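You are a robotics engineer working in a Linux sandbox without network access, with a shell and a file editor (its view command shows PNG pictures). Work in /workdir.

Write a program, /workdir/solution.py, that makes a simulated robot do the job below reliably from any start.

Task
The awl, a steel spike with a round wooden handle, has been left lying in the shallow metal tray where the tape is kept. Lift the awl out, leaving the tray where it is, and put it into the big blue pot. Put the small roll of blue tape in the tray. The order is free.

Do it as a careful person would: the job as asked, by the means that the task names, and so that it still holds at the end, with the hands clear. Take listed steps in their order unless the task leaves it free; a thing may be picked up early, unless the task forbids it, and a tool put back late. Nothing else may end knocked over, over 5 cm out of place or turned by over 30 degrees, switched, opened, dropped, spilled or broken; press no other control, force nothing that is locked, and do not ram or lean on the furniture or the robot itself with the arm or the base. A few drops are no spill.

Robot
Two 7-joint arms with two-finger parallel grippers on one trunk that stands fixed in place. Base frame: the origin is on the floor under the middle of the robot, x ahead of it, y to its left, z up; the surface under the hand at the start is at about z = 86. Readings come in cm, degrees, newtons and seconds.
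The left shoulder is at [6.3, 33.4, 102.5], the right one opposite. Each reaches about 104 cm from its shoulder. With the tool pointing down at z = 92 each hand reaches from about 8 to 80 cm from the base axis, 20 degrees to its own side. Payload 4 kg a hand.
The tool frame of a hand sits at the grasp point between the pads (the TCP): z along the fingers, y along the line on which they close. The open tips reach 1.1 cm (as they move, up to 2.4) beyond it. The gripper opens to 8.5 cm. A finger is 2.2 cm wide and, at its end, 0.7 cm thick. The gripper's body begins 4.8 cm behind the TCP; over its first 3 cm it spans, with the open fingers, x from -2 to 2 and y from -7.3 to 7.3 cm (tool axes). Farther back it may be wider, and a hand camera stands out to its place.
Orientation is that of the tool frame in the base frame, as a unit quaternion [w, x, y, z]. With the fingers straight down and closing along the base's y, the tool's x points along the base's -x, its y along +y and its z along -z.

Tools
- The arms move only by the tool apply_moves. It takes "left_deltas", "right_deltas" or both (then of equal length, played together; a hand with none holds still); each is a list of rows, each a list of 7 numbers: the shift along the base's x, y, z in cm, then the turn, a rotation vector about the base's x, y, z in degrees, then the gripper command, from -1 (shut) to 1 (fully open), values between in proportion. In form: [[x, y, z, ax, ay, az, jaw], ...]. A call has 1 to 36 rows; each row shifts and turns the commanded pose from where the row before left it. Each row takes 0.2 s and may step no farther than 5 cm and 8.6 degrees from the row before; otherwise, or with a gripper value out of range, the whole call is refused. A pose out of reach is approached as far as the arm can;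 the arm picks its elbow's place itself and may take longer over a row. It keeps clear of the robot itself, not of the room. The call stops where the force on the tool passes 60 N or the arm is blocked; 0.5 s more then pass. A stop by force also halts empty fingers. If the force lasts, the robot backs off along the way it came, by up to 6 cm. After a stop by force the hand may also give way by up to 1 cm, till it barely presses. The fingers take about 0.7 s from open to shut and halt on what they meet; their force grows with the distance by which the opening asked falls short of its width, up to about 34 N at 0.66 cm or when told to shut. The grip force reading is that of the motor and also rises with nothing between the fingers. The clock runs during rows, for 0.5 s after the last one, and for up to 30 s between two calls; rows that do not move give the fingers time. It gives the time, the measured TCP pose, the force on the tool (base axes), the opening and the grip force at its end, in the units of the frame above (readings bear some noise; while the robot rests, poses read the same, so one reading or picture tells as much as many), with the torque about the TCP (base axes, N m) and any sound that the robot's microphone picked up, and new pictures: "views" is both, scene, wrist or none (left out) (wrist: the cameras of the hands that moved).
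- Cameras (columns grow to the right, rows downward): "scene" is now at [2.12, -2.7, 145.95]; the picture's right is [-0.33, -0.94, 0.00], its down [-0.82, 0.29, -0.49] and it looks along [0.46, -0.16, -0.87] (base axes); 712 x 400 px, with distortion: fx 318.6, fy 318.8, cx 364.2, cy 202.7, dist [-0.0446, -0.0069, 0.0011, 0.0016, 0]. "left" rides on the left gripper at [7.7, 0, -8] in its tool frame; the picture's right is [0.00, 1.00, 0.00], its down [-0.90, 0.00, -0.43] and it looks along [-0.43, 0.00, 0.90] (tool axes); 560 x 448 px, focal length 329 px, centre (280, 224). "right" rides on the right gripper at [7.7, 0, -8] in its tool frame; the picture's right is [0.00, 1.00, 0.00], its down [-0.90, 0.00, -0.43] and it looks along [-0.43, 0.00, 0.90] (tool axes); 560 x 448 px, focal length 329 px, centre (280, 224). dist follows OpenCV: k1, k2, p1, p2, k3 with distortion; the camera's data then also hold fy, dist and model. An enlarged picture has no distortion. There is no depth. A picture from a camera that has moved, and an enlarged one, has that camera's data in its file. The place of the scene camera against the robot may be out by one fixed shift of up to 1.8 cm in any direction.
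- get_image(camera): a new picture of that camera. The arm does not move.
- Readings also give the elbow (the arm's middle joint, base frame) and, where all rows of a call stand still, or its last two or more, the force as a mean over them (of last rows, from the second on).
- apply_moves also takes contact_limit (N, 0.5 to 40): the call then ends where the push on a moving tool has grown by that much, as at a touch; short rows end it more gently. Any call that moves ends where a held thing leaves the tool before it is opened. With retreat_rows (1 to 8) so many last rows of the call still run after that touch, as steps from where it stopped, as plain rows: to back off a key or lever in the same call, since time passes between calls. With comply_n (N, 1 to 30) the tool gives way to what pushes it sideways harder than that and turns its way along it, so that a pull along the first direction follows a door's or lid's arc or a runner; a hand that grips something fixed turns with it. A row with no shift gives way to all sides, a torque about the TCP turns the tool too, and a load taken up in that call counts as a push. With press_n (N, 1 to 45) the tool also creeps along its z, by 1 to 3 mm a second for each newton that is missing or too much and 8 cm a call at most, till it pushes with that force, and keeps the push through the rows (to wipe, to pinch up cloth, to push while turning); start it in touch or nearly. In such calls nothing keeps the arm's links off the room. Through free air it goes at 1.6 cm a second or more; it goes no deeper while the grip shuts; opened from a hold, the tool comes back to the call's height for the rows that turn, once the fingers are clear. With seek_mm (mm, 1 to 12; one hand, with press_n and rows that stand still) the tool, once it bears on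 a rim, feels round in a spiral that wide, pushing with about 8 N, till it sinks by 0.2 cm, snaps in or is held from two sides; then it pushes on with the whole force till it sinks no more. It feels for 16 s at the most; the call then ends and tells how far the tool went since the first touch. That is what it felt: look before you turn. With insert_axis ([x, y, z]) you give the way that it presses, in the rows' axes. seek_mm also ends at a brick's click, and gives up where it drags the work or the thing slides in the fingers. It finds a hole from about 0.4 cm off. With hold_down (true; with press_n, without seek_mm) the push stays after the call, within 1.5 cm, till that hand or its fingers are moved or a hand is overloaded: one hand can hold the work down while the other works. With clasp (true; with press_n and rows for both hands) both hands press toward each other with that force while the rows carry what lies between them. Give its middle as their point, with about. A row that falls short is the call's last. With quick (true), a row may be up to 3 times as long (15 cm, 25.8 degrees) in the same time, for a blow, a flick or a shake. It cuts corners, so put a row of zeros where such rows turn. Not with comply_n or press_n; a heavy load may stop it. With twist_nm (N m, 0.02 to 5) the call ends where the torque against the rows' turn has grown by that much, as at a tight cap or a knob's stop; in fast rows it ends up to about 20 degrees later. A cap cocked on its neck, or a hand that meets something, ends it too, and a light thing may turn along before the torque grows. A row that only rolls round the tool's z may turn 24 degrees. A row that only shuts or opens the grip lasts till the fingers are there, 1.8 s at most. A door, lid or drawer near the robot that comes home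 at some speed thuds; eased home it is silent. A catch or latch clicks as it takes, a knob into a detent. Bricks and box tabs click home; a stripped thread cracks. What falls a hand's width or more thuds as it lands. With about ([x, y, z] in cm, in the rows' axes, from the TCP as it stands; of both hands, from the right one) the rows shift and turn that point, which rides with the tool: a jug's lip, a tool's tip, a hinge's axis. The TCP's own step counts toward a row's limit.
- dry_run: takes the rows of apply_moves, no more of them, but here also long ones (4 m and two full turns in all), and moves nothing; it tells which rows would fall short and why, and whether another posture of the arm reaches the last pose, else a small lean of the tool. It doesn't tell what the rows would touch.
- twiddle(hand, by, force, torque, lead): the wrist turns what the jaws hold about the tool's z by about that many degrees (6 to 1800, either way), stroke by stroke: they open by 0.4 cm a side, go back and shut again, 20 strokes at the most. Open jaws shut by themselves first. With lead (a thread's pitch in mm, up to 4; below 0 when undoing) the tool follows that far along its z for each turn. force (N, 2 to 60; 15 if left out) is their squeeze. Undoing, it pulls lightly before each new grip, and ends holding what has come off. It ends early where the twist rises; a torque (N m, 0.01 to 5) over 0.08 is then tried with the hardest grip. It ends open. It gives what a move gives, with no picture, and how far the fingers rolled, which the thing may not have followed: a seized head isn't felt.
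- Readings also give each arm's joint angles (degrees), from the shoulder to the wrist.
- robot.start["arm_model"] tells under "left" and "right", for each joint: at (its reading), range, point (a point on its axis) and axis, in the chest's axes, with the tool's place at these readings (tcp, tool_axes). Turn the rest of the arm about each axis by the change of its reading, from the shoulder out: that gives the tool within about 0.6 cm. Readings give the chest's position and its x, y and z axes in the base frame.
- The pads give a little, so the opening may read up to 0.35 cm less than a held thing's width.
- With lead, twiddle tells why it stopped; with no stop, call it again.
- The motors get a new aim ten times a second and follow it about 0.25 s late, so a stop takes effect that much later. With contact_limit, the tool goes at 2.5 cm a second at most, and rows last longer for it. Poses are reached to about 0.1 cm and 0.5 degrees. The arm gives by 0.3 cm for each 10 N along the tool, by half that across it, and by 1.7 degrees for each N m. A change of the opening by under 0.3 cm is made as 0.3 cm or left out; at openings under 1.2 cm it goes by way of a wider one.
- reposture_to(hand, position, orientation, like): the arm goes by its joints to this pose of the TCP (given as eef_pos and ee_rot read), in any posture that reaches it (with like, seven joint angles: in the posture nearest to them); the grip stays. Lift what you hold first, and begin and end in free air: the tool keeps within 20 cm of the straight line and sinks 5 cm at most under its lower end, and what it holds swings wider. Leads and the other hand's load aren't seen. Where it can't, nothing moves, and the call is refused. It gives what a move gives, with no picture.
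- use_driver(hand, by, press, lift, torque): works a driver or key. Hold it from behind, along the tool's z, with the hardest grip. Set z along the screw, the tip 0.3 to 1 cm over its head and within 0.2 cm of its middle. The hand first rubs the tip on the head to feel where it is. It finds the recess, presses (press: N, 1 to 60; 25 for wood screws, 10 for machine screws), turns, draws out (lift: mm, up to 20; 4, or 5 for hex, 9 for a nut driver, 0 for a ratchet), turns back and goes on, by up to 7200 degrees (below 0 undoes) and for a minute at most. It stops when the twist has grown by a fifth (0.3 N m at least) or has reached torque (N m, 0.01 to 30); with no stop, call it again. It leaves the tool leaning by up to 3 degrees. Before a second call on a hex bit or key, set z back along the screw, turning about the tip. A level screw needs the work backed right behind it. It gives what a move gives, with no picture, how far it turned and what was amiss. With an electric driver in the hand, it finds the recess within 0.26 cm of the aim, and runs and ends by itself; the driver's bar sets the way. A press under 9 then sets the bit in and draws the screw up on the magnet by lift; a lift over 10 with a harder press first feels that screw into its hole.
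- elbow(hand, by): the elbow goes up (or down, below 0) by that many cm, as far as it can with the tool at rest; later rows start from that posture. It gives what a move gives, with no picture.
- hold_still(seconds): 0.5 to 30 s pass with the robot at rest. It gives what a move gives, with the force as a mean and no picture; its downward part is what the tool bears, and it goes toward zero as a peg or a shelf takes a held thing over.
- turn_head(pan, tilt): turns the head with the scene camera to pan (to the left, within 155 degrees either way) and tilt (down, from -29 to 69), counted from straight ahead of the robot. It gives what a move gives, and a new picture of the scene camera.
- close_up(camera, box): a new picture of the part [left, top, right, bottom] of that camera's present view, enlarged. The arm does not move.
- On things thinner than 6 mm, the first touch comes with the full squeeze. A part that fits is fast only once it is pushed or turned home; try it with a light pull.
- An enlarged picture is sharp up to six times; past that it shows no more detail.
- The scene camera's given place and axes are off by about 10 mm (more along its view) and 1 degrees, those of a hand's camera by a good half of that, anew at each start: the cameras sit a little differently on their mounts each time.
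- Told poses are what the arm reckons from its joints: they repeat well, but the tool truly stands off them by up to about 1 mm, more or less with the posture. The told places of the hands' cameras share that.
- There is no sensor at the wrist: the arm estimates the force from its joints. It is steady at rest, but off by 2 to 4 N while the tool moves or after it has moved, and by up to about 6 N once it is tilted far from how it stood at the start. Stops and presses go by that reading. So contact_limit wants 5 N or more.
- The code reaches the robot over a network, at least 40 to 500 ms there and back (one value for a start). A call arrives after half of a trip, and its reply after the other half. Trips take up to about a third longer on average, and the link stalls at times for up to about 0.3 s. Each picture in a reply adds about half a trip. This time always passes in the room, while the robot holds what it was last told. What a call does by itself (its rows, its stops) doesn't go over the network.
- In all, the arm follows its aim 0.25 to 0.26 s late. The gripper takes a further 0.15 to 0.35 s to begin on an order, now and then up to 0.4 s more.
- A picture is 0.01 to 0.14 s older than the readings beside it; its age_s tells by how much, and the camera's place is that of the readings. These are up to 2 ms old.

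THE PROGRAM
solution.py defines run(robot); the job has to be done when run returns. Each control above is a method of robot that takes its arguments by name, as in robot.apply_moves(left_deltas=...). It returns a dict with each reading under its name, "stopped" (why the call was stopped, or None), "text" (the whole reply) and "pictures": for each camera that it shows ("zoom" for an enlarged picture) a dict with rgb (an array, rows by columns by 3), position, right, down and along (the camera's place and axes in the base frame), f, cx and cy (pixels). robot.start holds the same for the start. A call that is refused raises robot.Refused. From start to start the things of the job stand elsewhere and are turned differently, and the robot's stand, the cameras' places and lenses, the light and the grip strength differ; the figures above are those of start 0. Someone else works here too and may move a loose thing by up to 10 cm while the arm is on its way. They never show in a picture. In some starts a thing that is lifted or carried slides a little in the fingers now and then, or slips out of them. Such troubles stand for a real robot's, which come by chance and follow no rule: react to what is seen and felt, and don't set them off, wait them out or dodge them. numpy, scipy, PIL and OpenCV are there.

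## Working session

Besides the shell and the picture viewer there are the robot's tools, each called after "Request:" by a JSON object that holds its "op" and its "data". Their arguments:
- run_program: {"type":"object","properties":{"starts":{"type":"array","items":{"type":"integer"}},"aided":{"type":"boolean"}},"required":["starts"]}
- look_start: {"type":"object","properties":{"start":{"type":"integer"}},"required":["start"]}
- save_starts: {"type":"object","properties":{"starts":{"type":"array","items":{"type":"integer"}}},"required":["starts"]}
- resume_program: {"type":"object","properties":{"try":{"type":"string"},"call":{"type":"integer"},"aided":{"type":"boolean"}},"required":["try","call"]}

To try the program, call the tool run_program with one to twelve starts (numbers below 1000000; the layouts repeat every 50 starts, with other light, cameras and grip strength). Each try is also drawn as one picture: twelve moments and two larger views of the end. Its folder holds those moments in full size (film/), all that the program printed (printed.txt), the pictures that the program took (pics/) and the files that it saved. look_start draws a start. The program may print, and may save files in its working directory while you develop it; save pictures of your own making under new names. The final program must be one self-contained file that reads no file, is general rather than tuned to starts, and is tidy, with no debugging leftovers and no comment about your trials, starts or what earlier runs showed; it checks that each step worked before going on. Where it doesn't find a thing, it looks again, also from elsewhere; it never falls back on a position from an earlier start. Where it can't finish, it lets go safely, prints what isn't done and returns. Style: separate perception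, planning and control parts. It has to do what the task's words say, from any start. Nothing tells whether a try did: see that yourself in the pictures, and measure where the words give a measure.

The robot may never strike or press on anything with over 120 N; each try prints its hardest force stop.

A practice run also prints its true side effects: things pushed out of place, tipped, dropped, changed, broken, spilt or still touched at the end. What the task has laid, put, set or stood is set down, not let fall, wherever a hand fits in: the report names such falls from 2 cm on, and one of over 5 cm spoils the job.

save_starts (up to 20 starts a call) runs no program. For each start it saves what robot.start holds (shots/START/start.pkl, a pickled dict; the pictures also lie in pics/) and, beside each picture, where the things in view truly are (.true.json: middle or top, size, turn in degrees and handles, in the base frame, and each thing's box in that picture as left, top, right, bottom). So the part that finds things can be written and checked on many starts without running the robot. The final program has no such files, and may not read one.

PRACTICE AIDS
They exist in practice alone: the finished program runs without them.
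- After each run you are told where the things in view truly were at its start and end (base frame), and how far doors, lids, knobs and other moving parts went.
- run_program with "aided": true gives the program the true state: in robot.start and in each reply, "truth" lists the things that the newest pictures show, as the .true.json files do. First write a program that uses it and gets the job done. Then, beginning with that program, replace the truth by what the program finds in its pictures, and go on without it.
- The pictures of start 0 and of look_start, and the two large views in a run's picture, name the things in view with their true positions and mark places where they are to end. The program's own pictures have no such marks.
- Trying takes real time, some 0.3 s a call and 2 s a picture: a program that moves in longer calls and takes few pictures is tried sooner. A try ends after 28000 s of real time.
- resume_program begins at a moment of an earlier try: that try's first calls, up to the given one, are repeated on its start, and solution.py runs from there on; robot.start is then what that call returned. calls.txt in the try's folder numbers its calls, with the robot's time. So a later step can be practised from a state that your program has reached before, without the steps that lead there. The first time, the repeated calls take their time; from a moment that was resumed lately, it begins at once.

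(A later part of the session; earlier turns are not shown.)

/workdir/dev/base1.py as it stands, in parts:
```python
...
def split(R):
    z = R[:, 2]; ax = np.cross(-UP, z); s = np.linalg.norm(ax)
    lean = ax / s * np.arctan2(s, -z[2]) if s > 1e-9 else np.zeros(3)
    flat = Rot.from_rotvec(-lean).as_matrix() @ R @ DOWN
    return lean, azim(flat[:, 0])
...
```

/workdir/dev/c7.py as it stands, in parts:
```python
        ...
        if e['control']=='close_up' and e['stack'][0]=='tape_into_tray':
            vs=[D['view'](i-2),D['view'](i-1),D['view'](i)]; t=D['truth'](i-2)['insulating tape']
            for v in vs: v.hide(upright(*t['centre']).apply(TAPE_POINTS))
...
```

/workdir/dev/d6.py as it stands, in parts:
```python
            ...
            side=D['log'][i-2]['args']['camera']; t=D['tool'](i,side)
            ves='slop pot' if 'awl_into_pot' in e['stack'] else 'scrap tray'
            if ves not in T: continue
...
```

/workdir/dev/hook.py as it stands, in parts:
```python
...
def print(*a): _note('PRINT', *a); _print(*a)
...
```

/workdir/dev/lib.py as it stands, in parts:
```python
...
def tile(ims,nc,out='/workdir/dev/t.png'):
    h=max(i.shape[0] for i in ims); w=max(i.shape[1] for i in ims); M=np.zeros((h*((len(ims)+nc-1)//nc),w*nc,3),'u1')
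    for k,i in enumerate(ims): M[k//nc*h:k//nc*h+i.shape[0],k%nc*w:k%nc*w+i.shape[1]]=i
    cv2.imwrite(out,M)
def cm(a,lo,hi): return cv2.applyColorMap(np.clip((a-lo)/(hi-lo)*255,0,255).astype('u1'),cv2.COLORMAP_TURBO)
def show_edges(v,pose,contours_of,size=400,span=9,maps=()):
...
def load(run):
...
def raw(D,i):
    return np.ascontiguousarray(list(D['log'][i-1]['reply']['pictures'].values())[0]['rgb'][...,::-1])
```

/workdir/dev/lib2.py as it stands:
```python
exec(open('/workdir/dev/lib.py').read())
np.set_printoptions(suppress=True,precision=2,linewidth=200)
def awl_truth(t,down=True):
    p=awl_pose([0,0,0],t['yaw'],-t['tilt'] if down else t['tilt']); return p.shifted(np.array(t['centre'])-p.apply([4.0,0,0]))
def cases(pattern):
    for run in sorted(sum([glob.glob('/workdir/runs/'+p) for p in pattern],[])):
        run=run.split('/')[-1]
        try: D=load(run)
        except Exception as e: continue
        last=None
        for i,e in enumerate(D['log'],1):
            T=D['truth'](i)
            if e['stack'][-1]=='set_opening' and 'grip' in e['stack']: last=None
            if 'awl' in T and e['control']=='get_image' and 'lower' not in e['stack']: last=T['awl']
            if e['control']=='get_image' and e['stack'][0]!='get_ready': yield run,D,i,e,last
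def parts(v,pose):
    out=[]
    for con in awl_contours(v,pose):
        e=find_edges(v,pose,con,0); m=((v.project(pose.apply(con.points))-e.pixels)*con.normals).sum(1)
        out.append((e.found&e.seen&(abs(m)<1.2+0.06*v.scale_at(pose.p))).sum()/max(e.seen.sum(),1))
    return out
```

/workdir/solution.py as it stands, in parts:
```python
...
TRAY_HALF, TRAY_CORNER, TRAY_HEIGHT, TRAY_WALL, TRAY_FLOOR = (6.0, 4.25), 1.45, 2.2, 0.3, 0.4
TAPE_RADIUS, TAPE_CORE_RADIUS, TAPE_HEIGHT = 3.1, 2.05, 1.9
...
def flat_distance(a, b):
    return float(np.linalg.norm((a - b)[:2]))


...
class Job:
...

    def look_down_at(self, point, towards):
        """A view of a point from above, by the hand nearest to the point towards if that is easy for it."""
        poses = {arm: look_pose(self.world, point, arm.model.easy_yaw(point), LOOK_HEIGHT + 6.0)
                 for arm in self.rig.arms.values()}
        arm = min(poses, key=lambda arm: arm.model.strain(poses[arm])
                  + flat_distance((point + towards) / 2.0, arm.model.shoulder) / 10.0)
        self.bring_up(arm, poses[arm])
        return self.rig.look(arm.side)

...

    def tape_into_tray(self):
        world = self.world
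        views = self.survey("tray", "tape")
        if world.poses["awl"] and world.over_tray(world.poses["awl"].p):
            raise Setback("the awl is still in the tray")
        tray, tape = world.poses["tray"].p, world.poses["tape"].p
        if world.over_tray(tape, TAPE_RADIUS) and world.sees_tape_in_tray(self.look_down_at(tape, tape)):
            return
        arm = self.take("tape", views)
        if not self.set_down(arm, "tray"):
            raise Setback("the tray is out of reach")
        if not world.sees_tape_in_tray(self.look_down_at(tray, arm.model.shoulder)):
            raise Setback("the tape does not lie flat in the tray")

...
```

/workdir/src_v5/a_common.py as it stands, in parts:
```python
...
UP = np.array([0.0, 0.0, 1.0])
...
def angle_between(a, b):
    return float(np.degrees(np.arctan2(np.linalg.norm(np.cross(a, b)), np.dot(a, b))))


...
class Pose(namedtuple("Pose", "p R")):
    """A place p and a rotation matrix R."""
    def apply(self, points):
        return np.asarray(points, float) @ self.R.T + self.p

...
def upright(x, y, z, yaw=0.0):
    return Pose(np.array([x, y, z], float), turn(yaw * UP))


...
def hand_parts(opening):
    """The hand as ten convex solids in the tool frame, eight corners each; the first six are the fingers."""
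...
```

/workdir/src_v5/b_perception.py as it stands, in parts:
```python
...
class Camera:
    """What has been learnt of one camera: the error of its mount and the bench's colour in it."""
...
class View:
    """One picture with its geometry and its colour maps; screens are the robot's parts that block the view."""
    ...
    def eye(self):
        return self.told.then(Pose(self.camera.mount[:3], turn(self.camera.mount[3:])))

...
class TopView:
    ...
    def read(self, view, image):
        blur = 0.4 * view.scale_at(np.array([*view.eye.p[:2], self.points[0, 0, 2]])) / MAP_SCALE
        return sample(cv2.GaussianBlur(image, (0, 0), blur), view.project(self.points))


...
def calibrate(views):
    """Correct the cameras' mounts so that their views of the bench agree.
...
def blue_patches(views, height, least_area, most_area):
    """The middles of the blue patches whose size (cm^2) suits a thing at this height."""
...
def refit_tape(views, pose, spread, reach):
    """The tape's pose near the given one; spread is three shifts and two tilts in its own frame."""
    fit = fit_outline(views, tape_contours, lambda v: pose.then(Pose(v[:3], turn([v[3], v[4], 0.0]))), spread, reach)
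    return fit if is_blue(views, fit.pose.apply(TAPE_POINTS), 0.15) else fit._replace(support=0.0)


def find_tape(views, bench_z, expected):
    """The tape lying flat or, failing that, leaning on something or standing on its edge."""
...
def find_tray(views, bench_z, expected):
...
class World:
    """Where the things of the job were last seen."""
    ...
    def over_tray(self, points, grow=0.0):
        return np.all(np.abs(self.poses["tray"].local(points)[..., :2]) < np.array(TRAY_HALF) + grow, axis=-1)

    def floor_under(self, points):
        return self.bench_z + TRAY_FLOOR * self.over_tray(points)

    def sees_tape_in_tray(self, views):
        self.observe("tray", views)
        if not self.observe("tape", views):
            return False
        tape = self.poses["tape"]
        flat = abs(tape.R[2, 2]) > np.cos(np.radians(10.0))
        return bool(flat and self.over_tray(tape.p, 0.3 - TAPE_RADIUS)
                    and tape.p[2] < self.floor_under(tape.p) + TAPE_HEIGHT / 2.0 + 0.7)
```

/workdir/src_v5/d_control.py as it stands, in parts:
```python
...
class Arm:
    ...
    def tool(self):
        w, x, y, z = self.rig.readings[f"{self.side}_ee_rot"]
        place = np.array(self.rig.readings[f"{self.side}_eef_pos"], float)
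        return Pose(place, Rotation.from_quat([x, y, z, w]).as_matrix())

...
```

View /workdir/dev/ends.png

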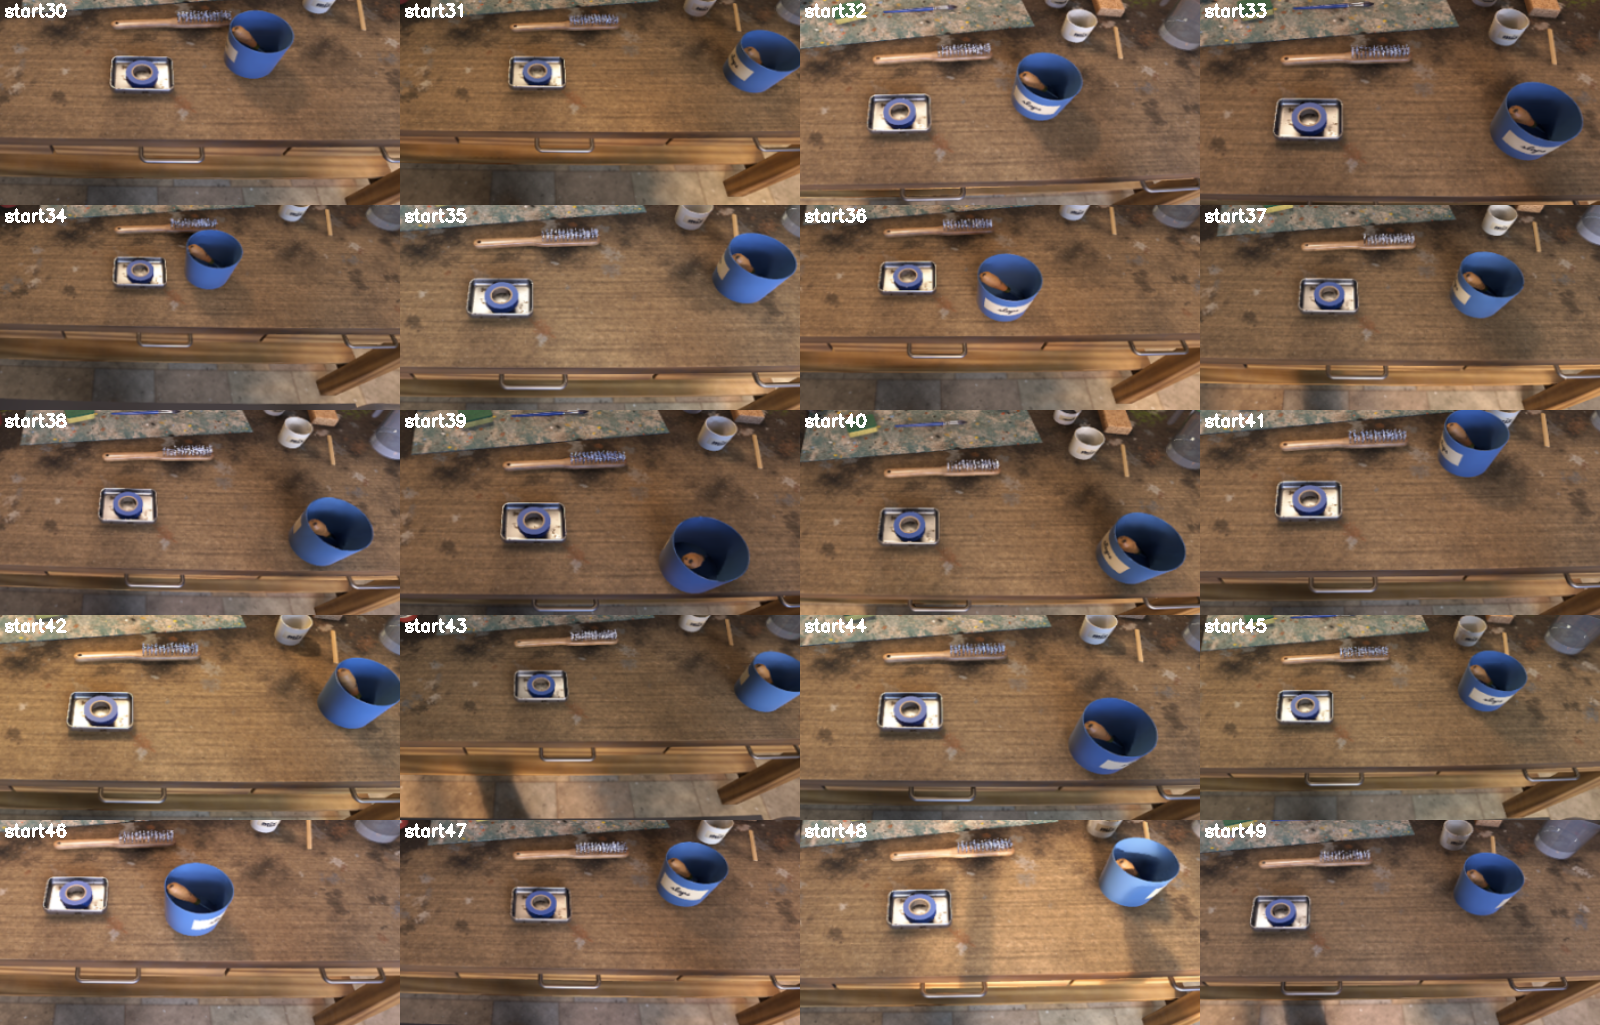

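```bash
cd /workdir && python3 - <<'E'
import cv2,numpy as np
ims=[cv2.imread(f'/workdir/runs/021_start48/pics/{n}.png') for n in ('088_left','094_left','122_left','091_scene','018_scene','022_right')]
ims=[cv2.resize(i,(600,int(i.shape[0]*600/i.shape[1]))) for i in ims]
M=np.zeros((960,1800,3),'u1')
for k,i in enumerate(ims): M[k//3*480:k//3*480+i.shape[0],k%3*600:k%3*600+600]=i
cv2.imwrite('/workdir/dev/t.png',M)
E
```

```text
(no output)
```

View /workdir/dev/t.png

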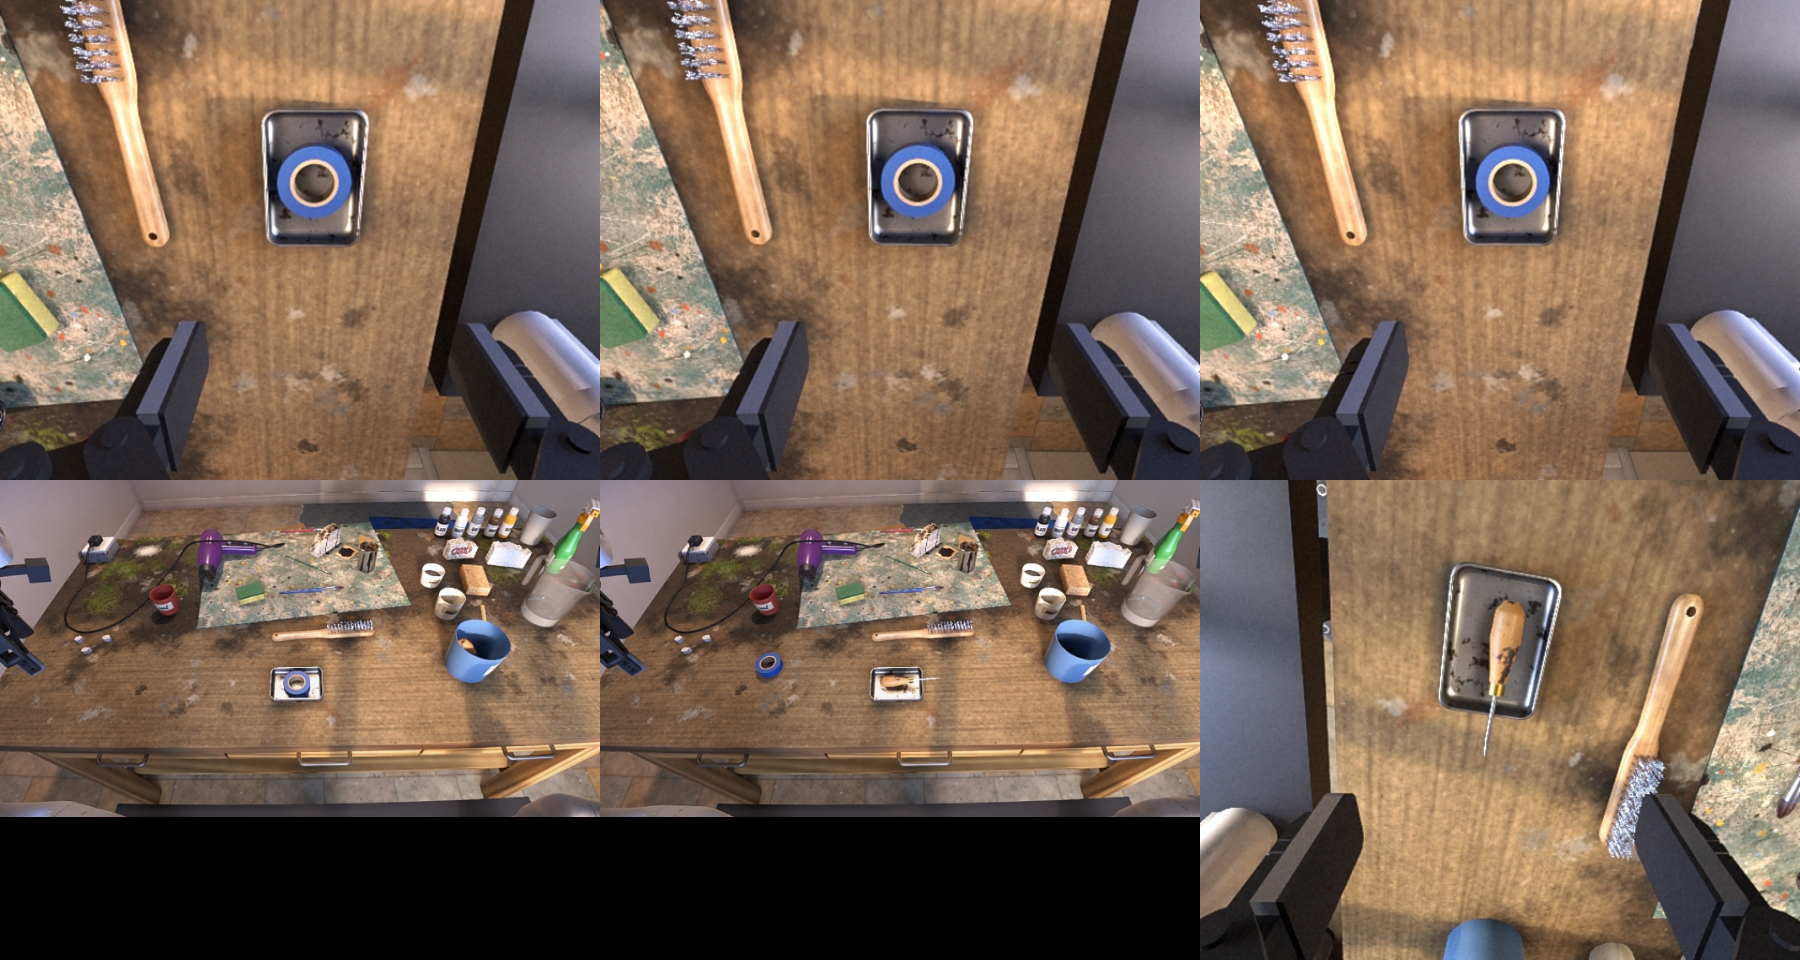

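```bash
cd /workdir && cat runs/021_start48/pics/088_left.json | head -c 700; cat > dev/d8.py <<'E'
exec(open('/workdir/dev/lib2.py').read())
import json
run='/workdir/runs/021_start48/pics/'
cams={"scene": Camera(3.0), "left": Camera(1.0), "right": Camera(1.0)}
def pic(n):
    j=json.load(open(run+n+'.json')); j=j.get('camera',j) if isinstance(j.get('camera'),dict) else j
    j['rgb']=cv2.imread(run+n+'.png')[...,::-1]; return j
def view(n,z=86.0):
    c=n.split('_')[1]; p=pic(n); scr=[]
    if c!='scene':
        ax=np.column_stack([p['right'],p['down'],p['along']]); loc=np.column_stack([[0,1,0],[-.9,0,-.43],[-.43,0,.9]])
        R=Rotation.from_matrix(ax@np.linalg.inv(loc)).as_matrix(); tool=Pose(np.array(p['position'])-R@[7.7,0,-8],R); scr=tool.apply(hand_parts(8.5))[:6]
    return View(p,cams[c],z,scr)
z,ag=calibrate([view(n) for n in ('001_left','002_right','004_left','007_left','011_right','014_right','017_scene')]); print(z,list(ag.values()),[c.mount for c in cams.values()])
ims=[]
for n in ('088_left','094_left','122_left','091_scene'):
    v=view(n,z)
    for exp in (None,upright(39,5,87.35)):
        t=find_tray([v],z,upright(39,5,z,90)); f=find_tape([v],z,exp)
        print(n,t and (t.pose.p,t.support), f and (f.pose.p,f.pose.R[:,2],angle_between(UP,f.pose.R[:,2]),f.support))
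    ims+=show_edges(v,f.pose,tape_contours,420,5,[cm(v.blueness,0,1.6)])
tile(ims,4)
E
python3 dev/d8.py
```

```text
{"position": [38.9, -2.78, 117.01], "right": [-1.0, 0.0061, -0.0023], "down": [0.0045, 0.9032, 0.4294], "along": [0.0047, 0.4294, -0.9031], "f": 328.8, "cx": 280.0, "cy": 224.0, "age_s": 0.05}85.97730914803691 [1257, 1168, 1200] [array([-1.59,  1.03, -0.18, -0.52, -0.7 ,  1.3 ]), array([-1.18, -0.51, -0.48,  0.26,  0.15, -0.53]), array([-0.05,  0.18,  0.89, -0.29,  0.4 , -0.27])]
088_left (array([38.95,  4.95, 85.98]), np.float64(0.9176470588235294)) (array([38.81,  4.85, 87.78]), array([ 0.21, -0.11,  0.97]), 13.850360419667517, np.float64(0.9076923076923077))
088_left (array([38.95,  4.95, 85.98]), np.float64(0.9176470588235294)) (array([38.94,  4.83, 87.65]), array([ 0.02, -0.02,  1.  ]), 1.6445887165456277, np.float64(0.8))
094_left (array([38.97,  4.95, 85.98]), np.float64(0.9411764705882353)) (array([38.84,  4.84, 87.74]), array([ 0.23, -0.08,  0.97]), 13.954245203819521, np.float64(0.9076923076923077))
094_left (array([38.97,  4.95, 85.98]), np.float64(0.9411764705882353)) (array([38.84,  4.84, 87.74]), array([ 0.23, -0.08,  0.97]), 13.954245203819521, np.float64(0.9076923076923077))
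122_left (array([38.97,  4.96, 85.98]), np.float64(0.9294117647058824)) (array([38.83,  4.98, 87.42]), array([ 0.03, -0.03,  1.  ]), 2.4397166197841567, np.float64(0.8076923076923077))
122_left (array([38.97,  4.96, 85.98]), np.float64(0.9294117647058824)) (array([38.83,  4.98, 87.42]), array([ 0.03, -0.03,  1.  ]), 2.4397166197841567, np.float64(0.8076923076923077))
091_scene (array([38.94,  4.97, 85.98]), np.float64(0.9057971014492754)) (array([39.31,  4.97, 86.81]), array([-0.03,  0.01,  1.  ]), 1.5715926587118185, np.float64(0.8615384615384616))
091_scene (array([38.94,  4.97, 85.98]), np.float64(0.9057971014492754)) (array([39.31,  4.97, 86.81]), array([-0.03,  0.01,  1.  ]), 1.5715926587118185, np.float64(0.8615384615384616))
```

View /workdir/dev/t.png

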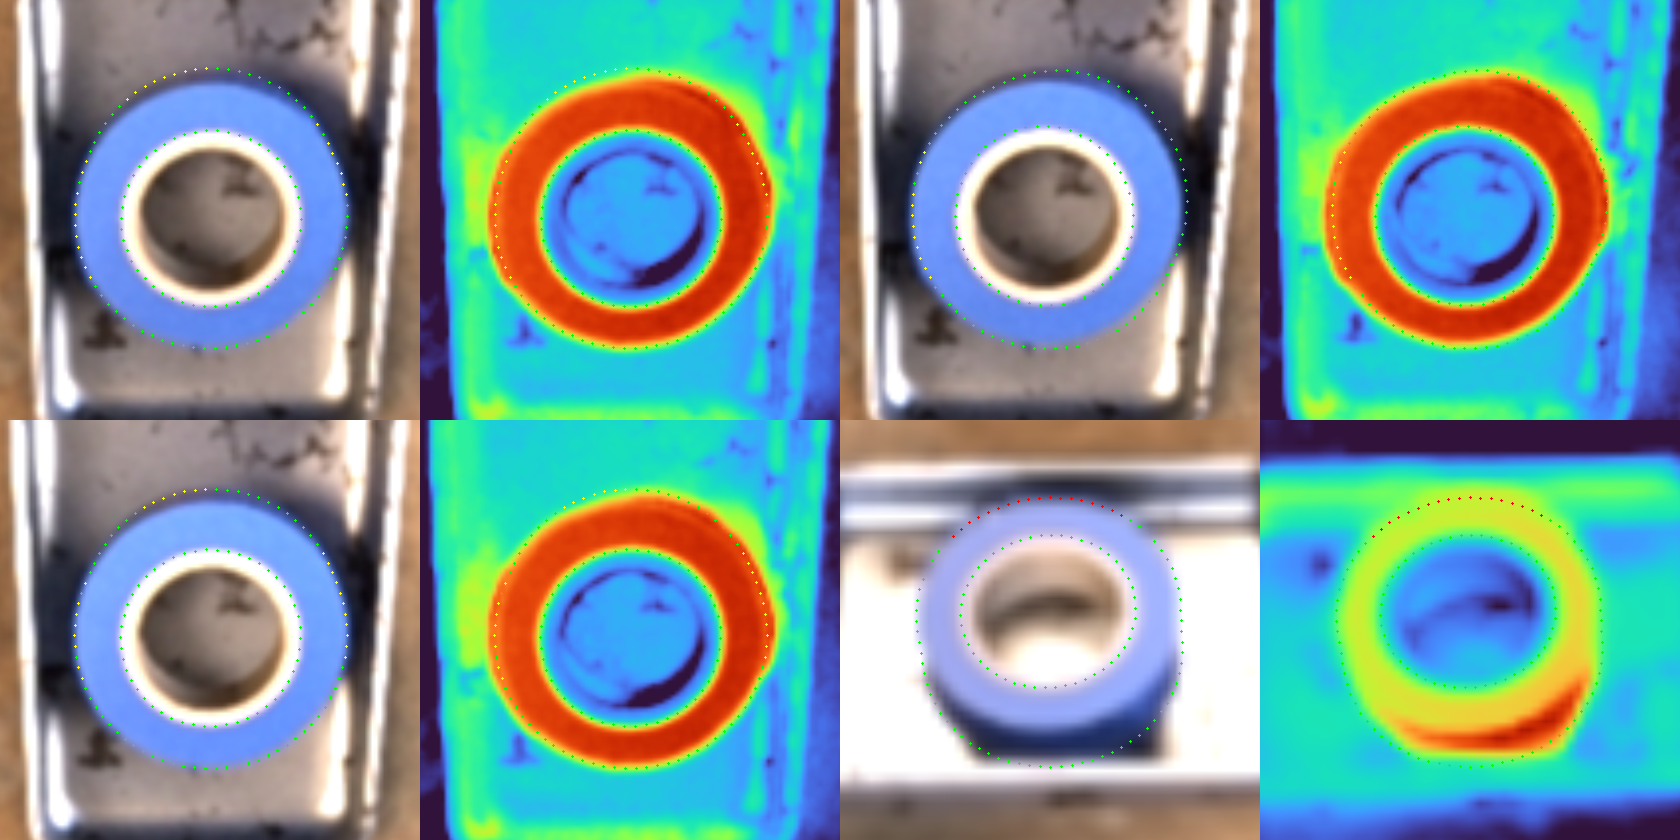

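```bash
cd /workdir && cp solution.py dev/solution_20of20.py && python3 - <<'E'
p='/workdir/src/b_perception.py'; s=open(p).read()
old=s[s.index('        tape = self.poses["tape"]\n        flat ='):]
new='''        tape = self.poses["tape"]
        tilt = min(angle_between(UP, tape.R[:, 2]), angle_between(-UP, tape.R[:, 2]))
        if self.over_tray(tape.p, -TAPE_RADIUS - 2.0 * TRAY_WALL):  # too far from the rim to lean on it
            return tilt < 30.0
        return bool(tilt < 10.0 and self.over_tray(tape.p, 0.3 - TAPE_RADIUS)
                    and tape.p[2] < self.floor_under(tape.p) + TAPE_HEIGHT / 2.0 + 0.7)
'''
print(repr(old[-120:]))
open(p,'w').write(s.replace(old,new))
E
cat > dev/d9.py <<'E'
exec(open('/workdir/dev/lib2.py').read())
# every look from above at the tape in or on the tray: verdict against the truth
n=0
for run in sorted(glob.glob('/workdir/runs/0*_start*')):
    run=run.split('/')[-1]
    if int(run[:3])<7: continue
    try: D=load(run)
    except Exception: continue
    for i,e in enumerate(D['log'],1):
        if e['control']=='get_image' and 'tape_into_tray' in e['stack'] and 'look_down_at' in e['stack']:
            T=D['truth'](i)
            if 'insulating tape' not in T or 'scrap tray' not in T: continue
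            t,tr=T['insulating tape'],T['scrap tray']
            if flat_distance(np.array(t['centre']),np.array(tr['centre']))>8: continue
            w=World(D['z']); w.poses['tray']=upright(*tr['centre'][:2],D['z'],tr['yaw'])
            ok=w.sees_tape_in_tray([D['view'](i)]); real=abs(t['centre'][2]-87.3)<0.15 and min(t['tilt'],180-t['tilt'])<5; n+=1
            if ok!=real or not real: print(run,i,'verdict',ok,'real',real,np.subtract(t['centre'],tr['centre']),t['tilt'])
print(n)
E
OMP_NUM_THREADS=1 timeout 550 python3 dev/d9.py; ls shots | tr '\n' ' '
```

```text
'tray(tape.p, 0.3 - TAPE_RADIUS)\n                    and tape.p[2] < self.floor_under(tape.p) + TAPE_HEIGHT / 2.0 + 0.7)\n'
008_start4 86 verdict False real True [0.  0.2 0.2] 0
008_start4 89 verdict False real True [0.  0.2 0.2] 0
008_start7 84 verdict False real True [0.  0.  0.2] 0
008_start7 87 verdict False real True [0.  0.  0.2] 0
012_start50 97 verdict False real False [0.4 3.3 1.2] 20
012_start52 97 verdict False real False [-0.3  2.6  1.1] 17
012_start52 103 verdict False real False [-0.3  2.6  1.1] 17
117
0 1 10 11 12 13 14 15 16 17 18 19 2 20 21 22 23 24 25 26 27 28 29 3 4 5 6 7 8 9 
```

Request:
{"op": "save_starts", "data": {"starts": [1000,1001,1002,1003,1004,1005,1006,1007,1008,1009,1010,1011,1012,1013,1014,1015,1016,1017,1018,1019]}}

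```text
shots/1000: start.pkl, pics/000_scene.true.json, pics/000_right.true.json, pics/000_left.true.json
shots/1001: start.pkl, pics/000_scene.true.json, pics/000_right.true.json, pics/000_left.true.json
shots/1002: start.pkl, pics/000_scene.true.json, pics/000_right.true.json, pics/000_left.true.json
shots/1003: start.pkl, pics/000_scene.true.json, pics/000_right.true.json, pics/000_left.true.json
shots/1004: start.pkl, pics/000_scene.true.json, pics/000_right.true.json, pics/000_left.true.json
shots/1005: start.pkl, pics/000_scene.true.json, pics/000_right.true.json, pics/000_left.true.json
shots/1006: start.pkl, pics/000_scene.true.json, pics/000_right.true.json, pics/000_left.true.json
shots/1007: start.pkl, pics/000_scene.true.json, pics/000_right.true.json, pics/000_left.true.json
shots/1008: start.pkl, pics/000_scene.true.json, pics/000_right.true.json, pics/000_left.true.json
shots/1009: start.pkl, pics/000_scene.true.json, pics/000_right.true.json, pics/000_left.true.json
shots/1010: start.pkl, pics/000_scene.true.json, pics/000_right.true.json, pics/000_left.true.json
shots/1011: start.pkl, pics/000_scene.true.json, pics/000_right.true.json, pics/000_left.true.json
shots/1012: start.pkl, pics/000_scene.true.json, pics/000_right.true.json, pics/000_left.true.json
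shots/1013: start.pkl, pics/000_scene.true.json, pics/000_right.true.json, pics/000_left.true.json
shots/1014: start.pkl, pics/000_scene.true.json, pics/000_right.true.json, pics/000_left.true.json
shots/1015: start.pkl, pics/000_scene.true.json, pics/000_right.true.json, pics/000_left.true.json
shots/1016: start.pkl, pics/000_scene.true.json, pics/000_right.true.json, pics/000_left.true.json
shots/1017: start.pkl, pics/000_scene.true.json, pics/000_right.true.json, pics/000_left.true.json
shots/1018: start.pkl, pics/000_scene.true.json, pics/000_right.true.json, pics/000_left.true.json
shots/1019: start.pkl, pics/000_scene.true.json, pics/000_right.true.json, pics/000_left.true.json
```

```bash
cd /workdir && cat > dev/d10.py <<'E'
exec(open('/workdir/dev/lib2.py').read())
ims=[]
for run,i in (('008_start4',86),('008_start7',84)):
    D=load(run); T=D['truth'](i); v=D['view'](i); tr=T['scrap tray']
    t=find_tray([v],D['z'],upright(*tr['centre'][:2],D['z'],tr['yaw'])); f=find_tape([v],D['z'],None)
    print(run,v.eye.p,T['insulating tape']['centre'],t and (t.pose.p,t.support), f and (f.pose.p,angle_between(UP,f.pose.R[:,2]),f.support), [m for _,m in blue_patches([v],87,8,110)])
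    g=refit_tape([v],upright(*T['insulating tape']['centre']),(2,2,.4,4,4),1.5); print(g.pose.p,g.support,g.seen)
    ims+=[raw(D,i)]+show_edges(v,g.pose,tape_contours,448,5,[cm(v.blueness,0,1.6),(v.blue*255).astype('u1')[...,None].repeat(3,2)])[1:]
tile(ims,3)
E
python3 dev/d10.py
```

```text
008_start4 [ 33.95  -4.07 116.98] [44.0, 5.2, 87.3] None None [array([ 44.35, -36.02,  87.  ])]
[44.   5.2 87.3] 0.0 0.0
008_start7 [ 33.98  -4.31 117.25] [44.0, 5.0, 87.3] None None []
[44.   5.  87.3] 0.0 0.0
```

View /workdir/dev/t.png

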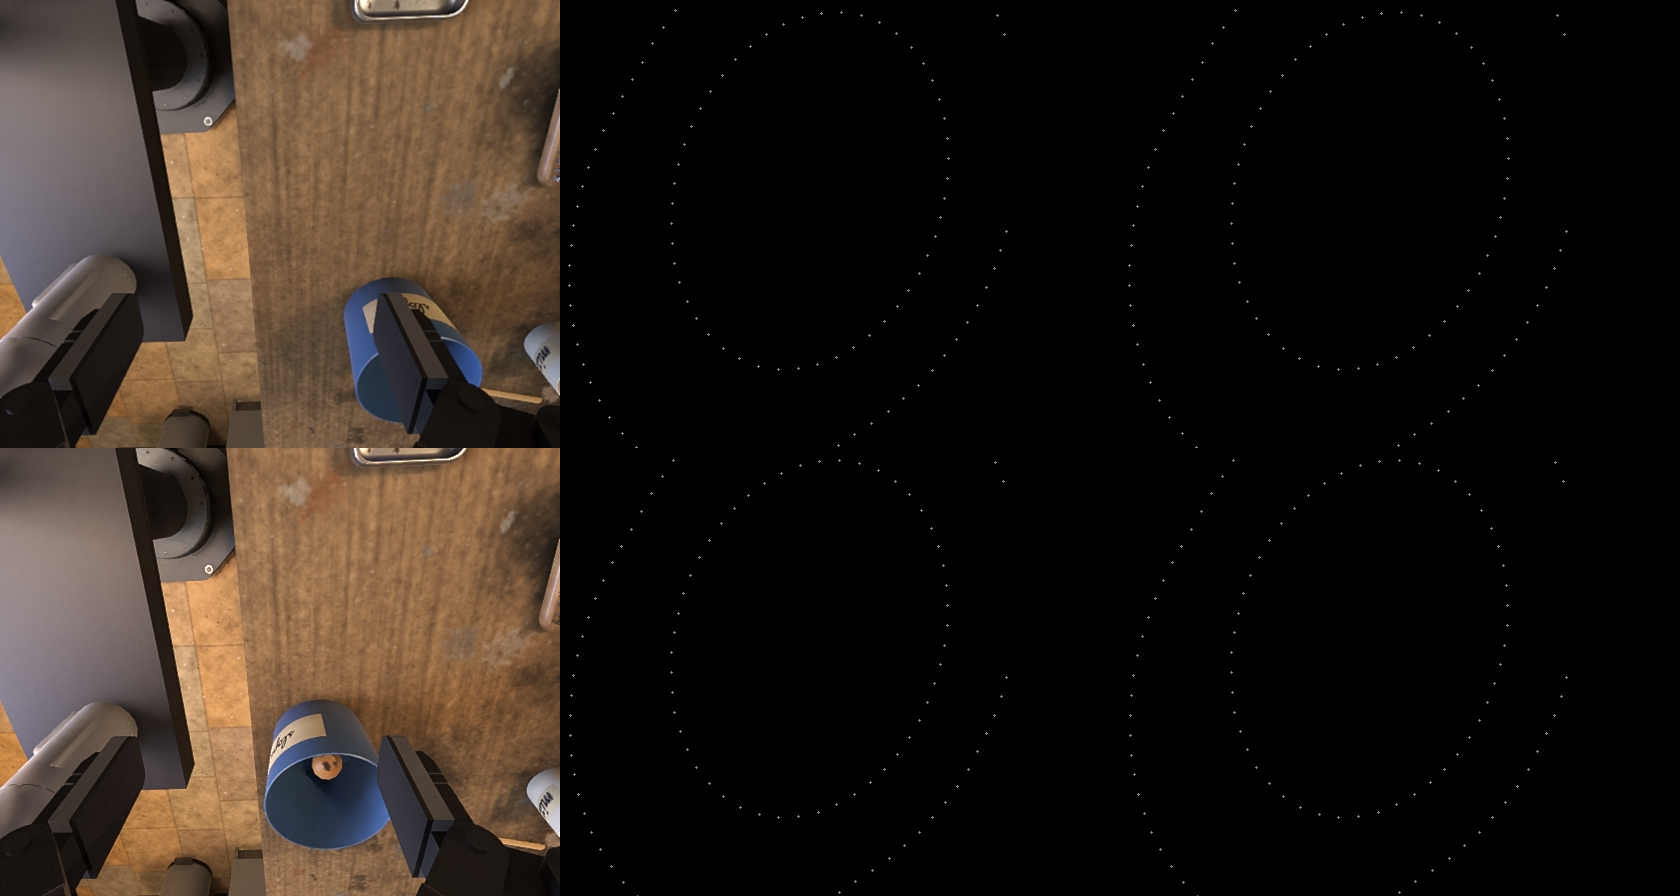

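Request:
{"op": "save_starts", "data": {"starts": [1020,1021,1022,1023,1024,1025,1026,1027,1028,1029,1030,1031,1032,1033,1034,1035,1036,1037,1038,1039]}}

```text
shots/1020: start.pkl, pics/000_scene.true.json, pics/000_right.true.json, pics/000_left.true.json
shots/1021: start.pkl, pics/000_scene.true.json, pics/000_right.true.json, pics/000_left.true.json
shots/1022: start.pkl, pics/000_scene.true.json, pics/000_right.true.json, pics/000_left.true.json
shots/1023: start.pkl, pics/000_scene.true.json, pics/000_right.true.json, pics/000_left.true.json
shots/1024: start.pkl, pics/000_scene.true.json, pics/000_right.true.json, pics/000_left.true.json
shots/1025: start.pkl, pics/000_scene.true.json, pics/000_right.true.json, pics/000_left.true.json
shots/1026: start.pkl, pics/000_scene.true.json, pics/000_right.true.json, pics/000_left.true.json
shots/1027: start.pkl, pics/000_scene.true.json, pics/000_right.true.json, pics/000_left.true.json
shots/1028: start.pkl, pics/000_scene.true.json, pics/000_right.true.json, pics/000_left.true.json
shots/1029: start.pkl, pics/000_scene.true.json, pics/000_right.true.json, pics/000_left.true.json
shots/1030: start.pkl, pics/000_scene.true.json, pics/000_right.true.json, pics/000_left.true.json
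shots/1031: start.pkl, pics/000_scene.true.json, pics/000_right.true.json, pics/000_left.true.json
shots/1032: start.pkl, pics/000_scene.true.json, pics/000_right.true.json, pics/000_left.true.json
shots/1033: start.pkl, pics/000_scene.true.json, pics/000_right.true.json, pics/000_left.true.json
shots/1034: start.pkl, pics/000_scene.true.json, pics/000_right.true.json, pics/000_left.true.json
shots/1035: start.pkl, pics/000_scene.true.json, pics/000_right.true.json, pics/000_left.true.json
shots/1036: start.pkl, pics/000_scene.true.json, pics/000_right.true.json, pics/000_left.true.json
shots/1037: start.pkl, pics/000_scene.true.json, pics/000_right.true.json, pics/000_left.true.json
shots/1038: start.pkl, pics/000_scene.true.json, pics/000_right.true.json, pics/000_left.true.json
shots/1039: start.pkl, pics/000_scene.true.json, pics/000_right.true.json, pics/000_left.true.json
```

Request:
{"op": "save_starts", "data": {"starts": [1040,1041,1042,1043,1044,1045,1046,1047,1048,1049,1050,1051,1052,1053,1054,1055,1056,1057,1058,1059]}}

```text
shots/1040: start.pkl, pics/000_scene.true.json, pics/000_right.true.json, pics/000_left.true.json
shots/1041: start.pkl, pics/000_scene.true.json, pics/000_right.true.json, pics/000_left.true.json
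shots/1042: start.pkl, pics/000_scene.true.json, pics/000_right.true.json, pics/000_left.true.json
shots/1043: start.pkl, pics/000_scene.true.json, pics/000_right.true.json, pics/000_left.true.json
shots/1044: start.pkl, pics/000_scene.true.json, pics/000_right.true.json, pics/000_left.true.json
shots/1045: start.pkl, pics/000_scene.true.json, pics/000_right.true.json, pics/000_left.true.json
shots/1046: start.pkl, pics/000_scene.true.json, pics/000_right.true.json, pics/000_left.true.json
shots/1047: start.pkl, pics/000_scene.true.json, pics/000_right.true.json, pics/000_left.true.json
shots/1048: start.pkl, pics/000_scene.true.json, pics/000_right.true.json, pics/000_left.true.json
shots/1049: start.pkl, pics/000_scene.true.json, pics/000_right.true.json, pics/000_left.true.json
shots/1050: start.pkl, pics/000_scene.true.json, pics/000_right.true.json, pics/000_left.true.json
shots/1051: start.pkl, pics/000_scene.true.json, pics/000_right.true.json, pics/000_left.true.json
shots/1052: start.pkl, pics/000_scene.true.json, pics/000_right.true.json, pics/000_left.true.json
shots/1053: start.pkl, pics/000_scene.true.json, pics/000_right.true.json, pics/000_left.true.json
shots/1054: start.pkl, pics/000_scene.true.json, pics/000_right.true.json, pics/000_left.true.json
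shots/1055: start.pkl, pics/000_scene.true.json, pics/000_right.true.json, pics/000_left.true.json
shots/1056: start.pkl, pics/000_scene.true.json, pics/000_right.true.json, pics/000_left.true.json
shots/1057: start.pkl, pics/000_scene.true.json, pics/000_right.true.json, pics/000_left.true.json
shots/1058: start.pkl, pics/000_scene.true.json, pics/000_right.true.json, pics/000_left.true.json
shots/1059: start.pkl, pics/000_scene.true.json, pics/000_right.true.json, pics/000_left.true.json
```

Request:
{"op": "save_starts", "data": {"starts": [1060,1061,1062,1063,1064,1065,1066,1067,1068,1069,1070,1071,1072,1073,1074,1075,1076,1077,1078,1079]}}

```text
shots/1060: start.pkl, pics/000_scene.true.json, pics/000_right.true.json, pics/000_left.true.json
shots/1061: start.pkl, pics/000_scene.true.json, pics/000_right.true.json, pics/000_left.true.json
shots/1062: start.pkl, pics/000_scene.true.json, pics/000_right.true.json, pics/000_left.true.json
shots/1063: start.pkl, pics/000_scene.true.json, pics/000_right.true.json, pics/000_left.true.json
shots/1064: start.pkl, pics/000_scene.true.json, pics/000_right.true.json, pics/000_left.true.json
shots/1065: start.pkl, pics/000_scene.true.json, pics/000_right.true.json, pics/000_left.true.json
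shots/1066: start.pkl, pics/000_scene.true.json, pics/000_right.true.json, pics/000_left.true.json
shots/1067: start.pkl, pics/000_scene.true.json, pics/000_right.true.json, pics/000_left.true.json
shots/1068: start.pkl, pics/000_scene.true.json, pics/000_right.true.json, pics/000_left.true.json
shots/1069: start.pkl, pics/000_scene.true.json, pics/000_right.true.json, pics/000_left.true.json
shots/1070: start.pkl, pics/000_scene.true.json, pics/000_right.true.json, pics/000_left.true.json
shots/1071: start.pkl, pics/000_scene.true.json, pics/000_right.true.json, pics/000_left.true.json
shots/1072: start.pkl, pics/000_scene.true.json, pics/000_right.true.json, pics/000_left.true.json
shots/1073: start.pkl, pics/000_scene.true.json, pics/000_right.true.json, pics/000_left.true.json
shots/1074: start.pkl, pics/000_scene.true.json, pics/000_right.true.json, pics/000_left.true.json
shots/1075: start.pkl, pics/000_scene.true.json, pics/000_right.true.json, pics/000_left.true.json
shots/1076: start.pkl, pics/000_scene.true.json, pics/000_right.true.json, pics/000_left.true.json
shots/1077: start.pkl, pics/000_scene.true.json, pics/000_right.true.json, pics/000_left.true.json
shots/1078: start.pkl, pics/000_scene.true.json, pics/000_right.true.json, pics/000_left.true.json
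shots/1079: start.pkl, pics/000_scene.true.json, pics/000_right.true.json, pics/000_left.true.json
```

Request:
{"op": "save_starts", "data": {"starts": [1080,1081,1082,1083,1084,1085,1086,1087,1088,1089,1090,1091,1092,1093,1094,1095,1096,1097,1098,1099]}}

```text
shots/1080: start.pkl, pics/000_scene.true.json, pics/000_right.true.json, pics/000_left.true.json
shots/1081: start.pkl, pics/000_scene.true.json, pics/000_right.true.json, pics/000_left.true.json
shots/1082: start.pkl, pics/000_scene.true.json, pics/000_right.true.json, pics/000_left.true.json
shots/1083: start.pkl, pics/000_scene.true.json, pics/000_right.true.json, pics/000_left.true.json
shots/1084: start.pkl, pics/000_scene.true.json, pics/000_right.true.json, pics/000_left.true.json
shots/1085: start.pkl, pics/000_scene.true.json, pics/000_right.true.json, pics/000_left.true.json
shots/1086: start.pkl, pics/000_scene.true.json, pics/000_right.true.json, pics/000_left.true.json
shots/1087: start.pkl, pics/000_scene.true.json, pics/000_right.true.json, pics/000_left.true.json
shots/1088: start.pkl, pics/000_scene.true.json, pics/000_right.true.json, pics/000_left.true.json
shots/1089: start.pkl, pics/000_scene.true.json, pics/000_right.true.json, pics/000_left.true.json
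shots/1090: start.pkl, pics/000_scene.true.json, pics/000_right.true.json, pics/000_left.true.json
shots/1091: start.pkl, pics/000_scene.true.json, pics/000_right.true.json, pics/000_left.true.json
shots/1092: start.pkl, pics/000_scene.true.json, pics/000_right.true.json, pics/000_left.true.json
shots/1093: start.pkl, pics/000_scene.true.json, pics/000_right.true.json, pics/000_left.true.json
shots/1094: start.pkl, pics/000_scene.true.json, pics/000_right.true.json, pics/000_left.true.json
shots/1095: start.pkl, pics/000_scene.true.json, pics/000_right.true.json, pics/000_left.true.json
shots/1096: start.pkl, pics/000_scene.true.json, pics/000_right.true.json, pics/000_left.true.json
shots/1097: start.pkl, pics/000_scene.true.json, pics/000_right.true.json, pics/000_left.true.json
shots/1098: start.pkl, pics/000_scene.true.json, pics/000_right.true.json, pics/000_left.true.json
shots/1099: start.pkl, pics/000_scene.true.json, pics/000_right.true.json, pics/000_left.true.json
```

```bash
cd /workdir && python3 - <<'E'
import cv2,numpy as np
ims=[]
for s in range(1000,1100):
    im=cv2.imread(f'/workdir/shots/{s}/pics/000_scene.png'); im=cv2.resize(im,(200,112),interpolation=cv2.INTER_AREA); cv2.putText(im,str(s),(2,12),0,0.42,(255,255,255),1); ims.append(im)
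cv2.imwrite('/workdir/dev/t.png',np.vstack([np.hstack(ims[k:k+10]) for k in range(0,100,10)]))
E
```

```text
(no output)
```

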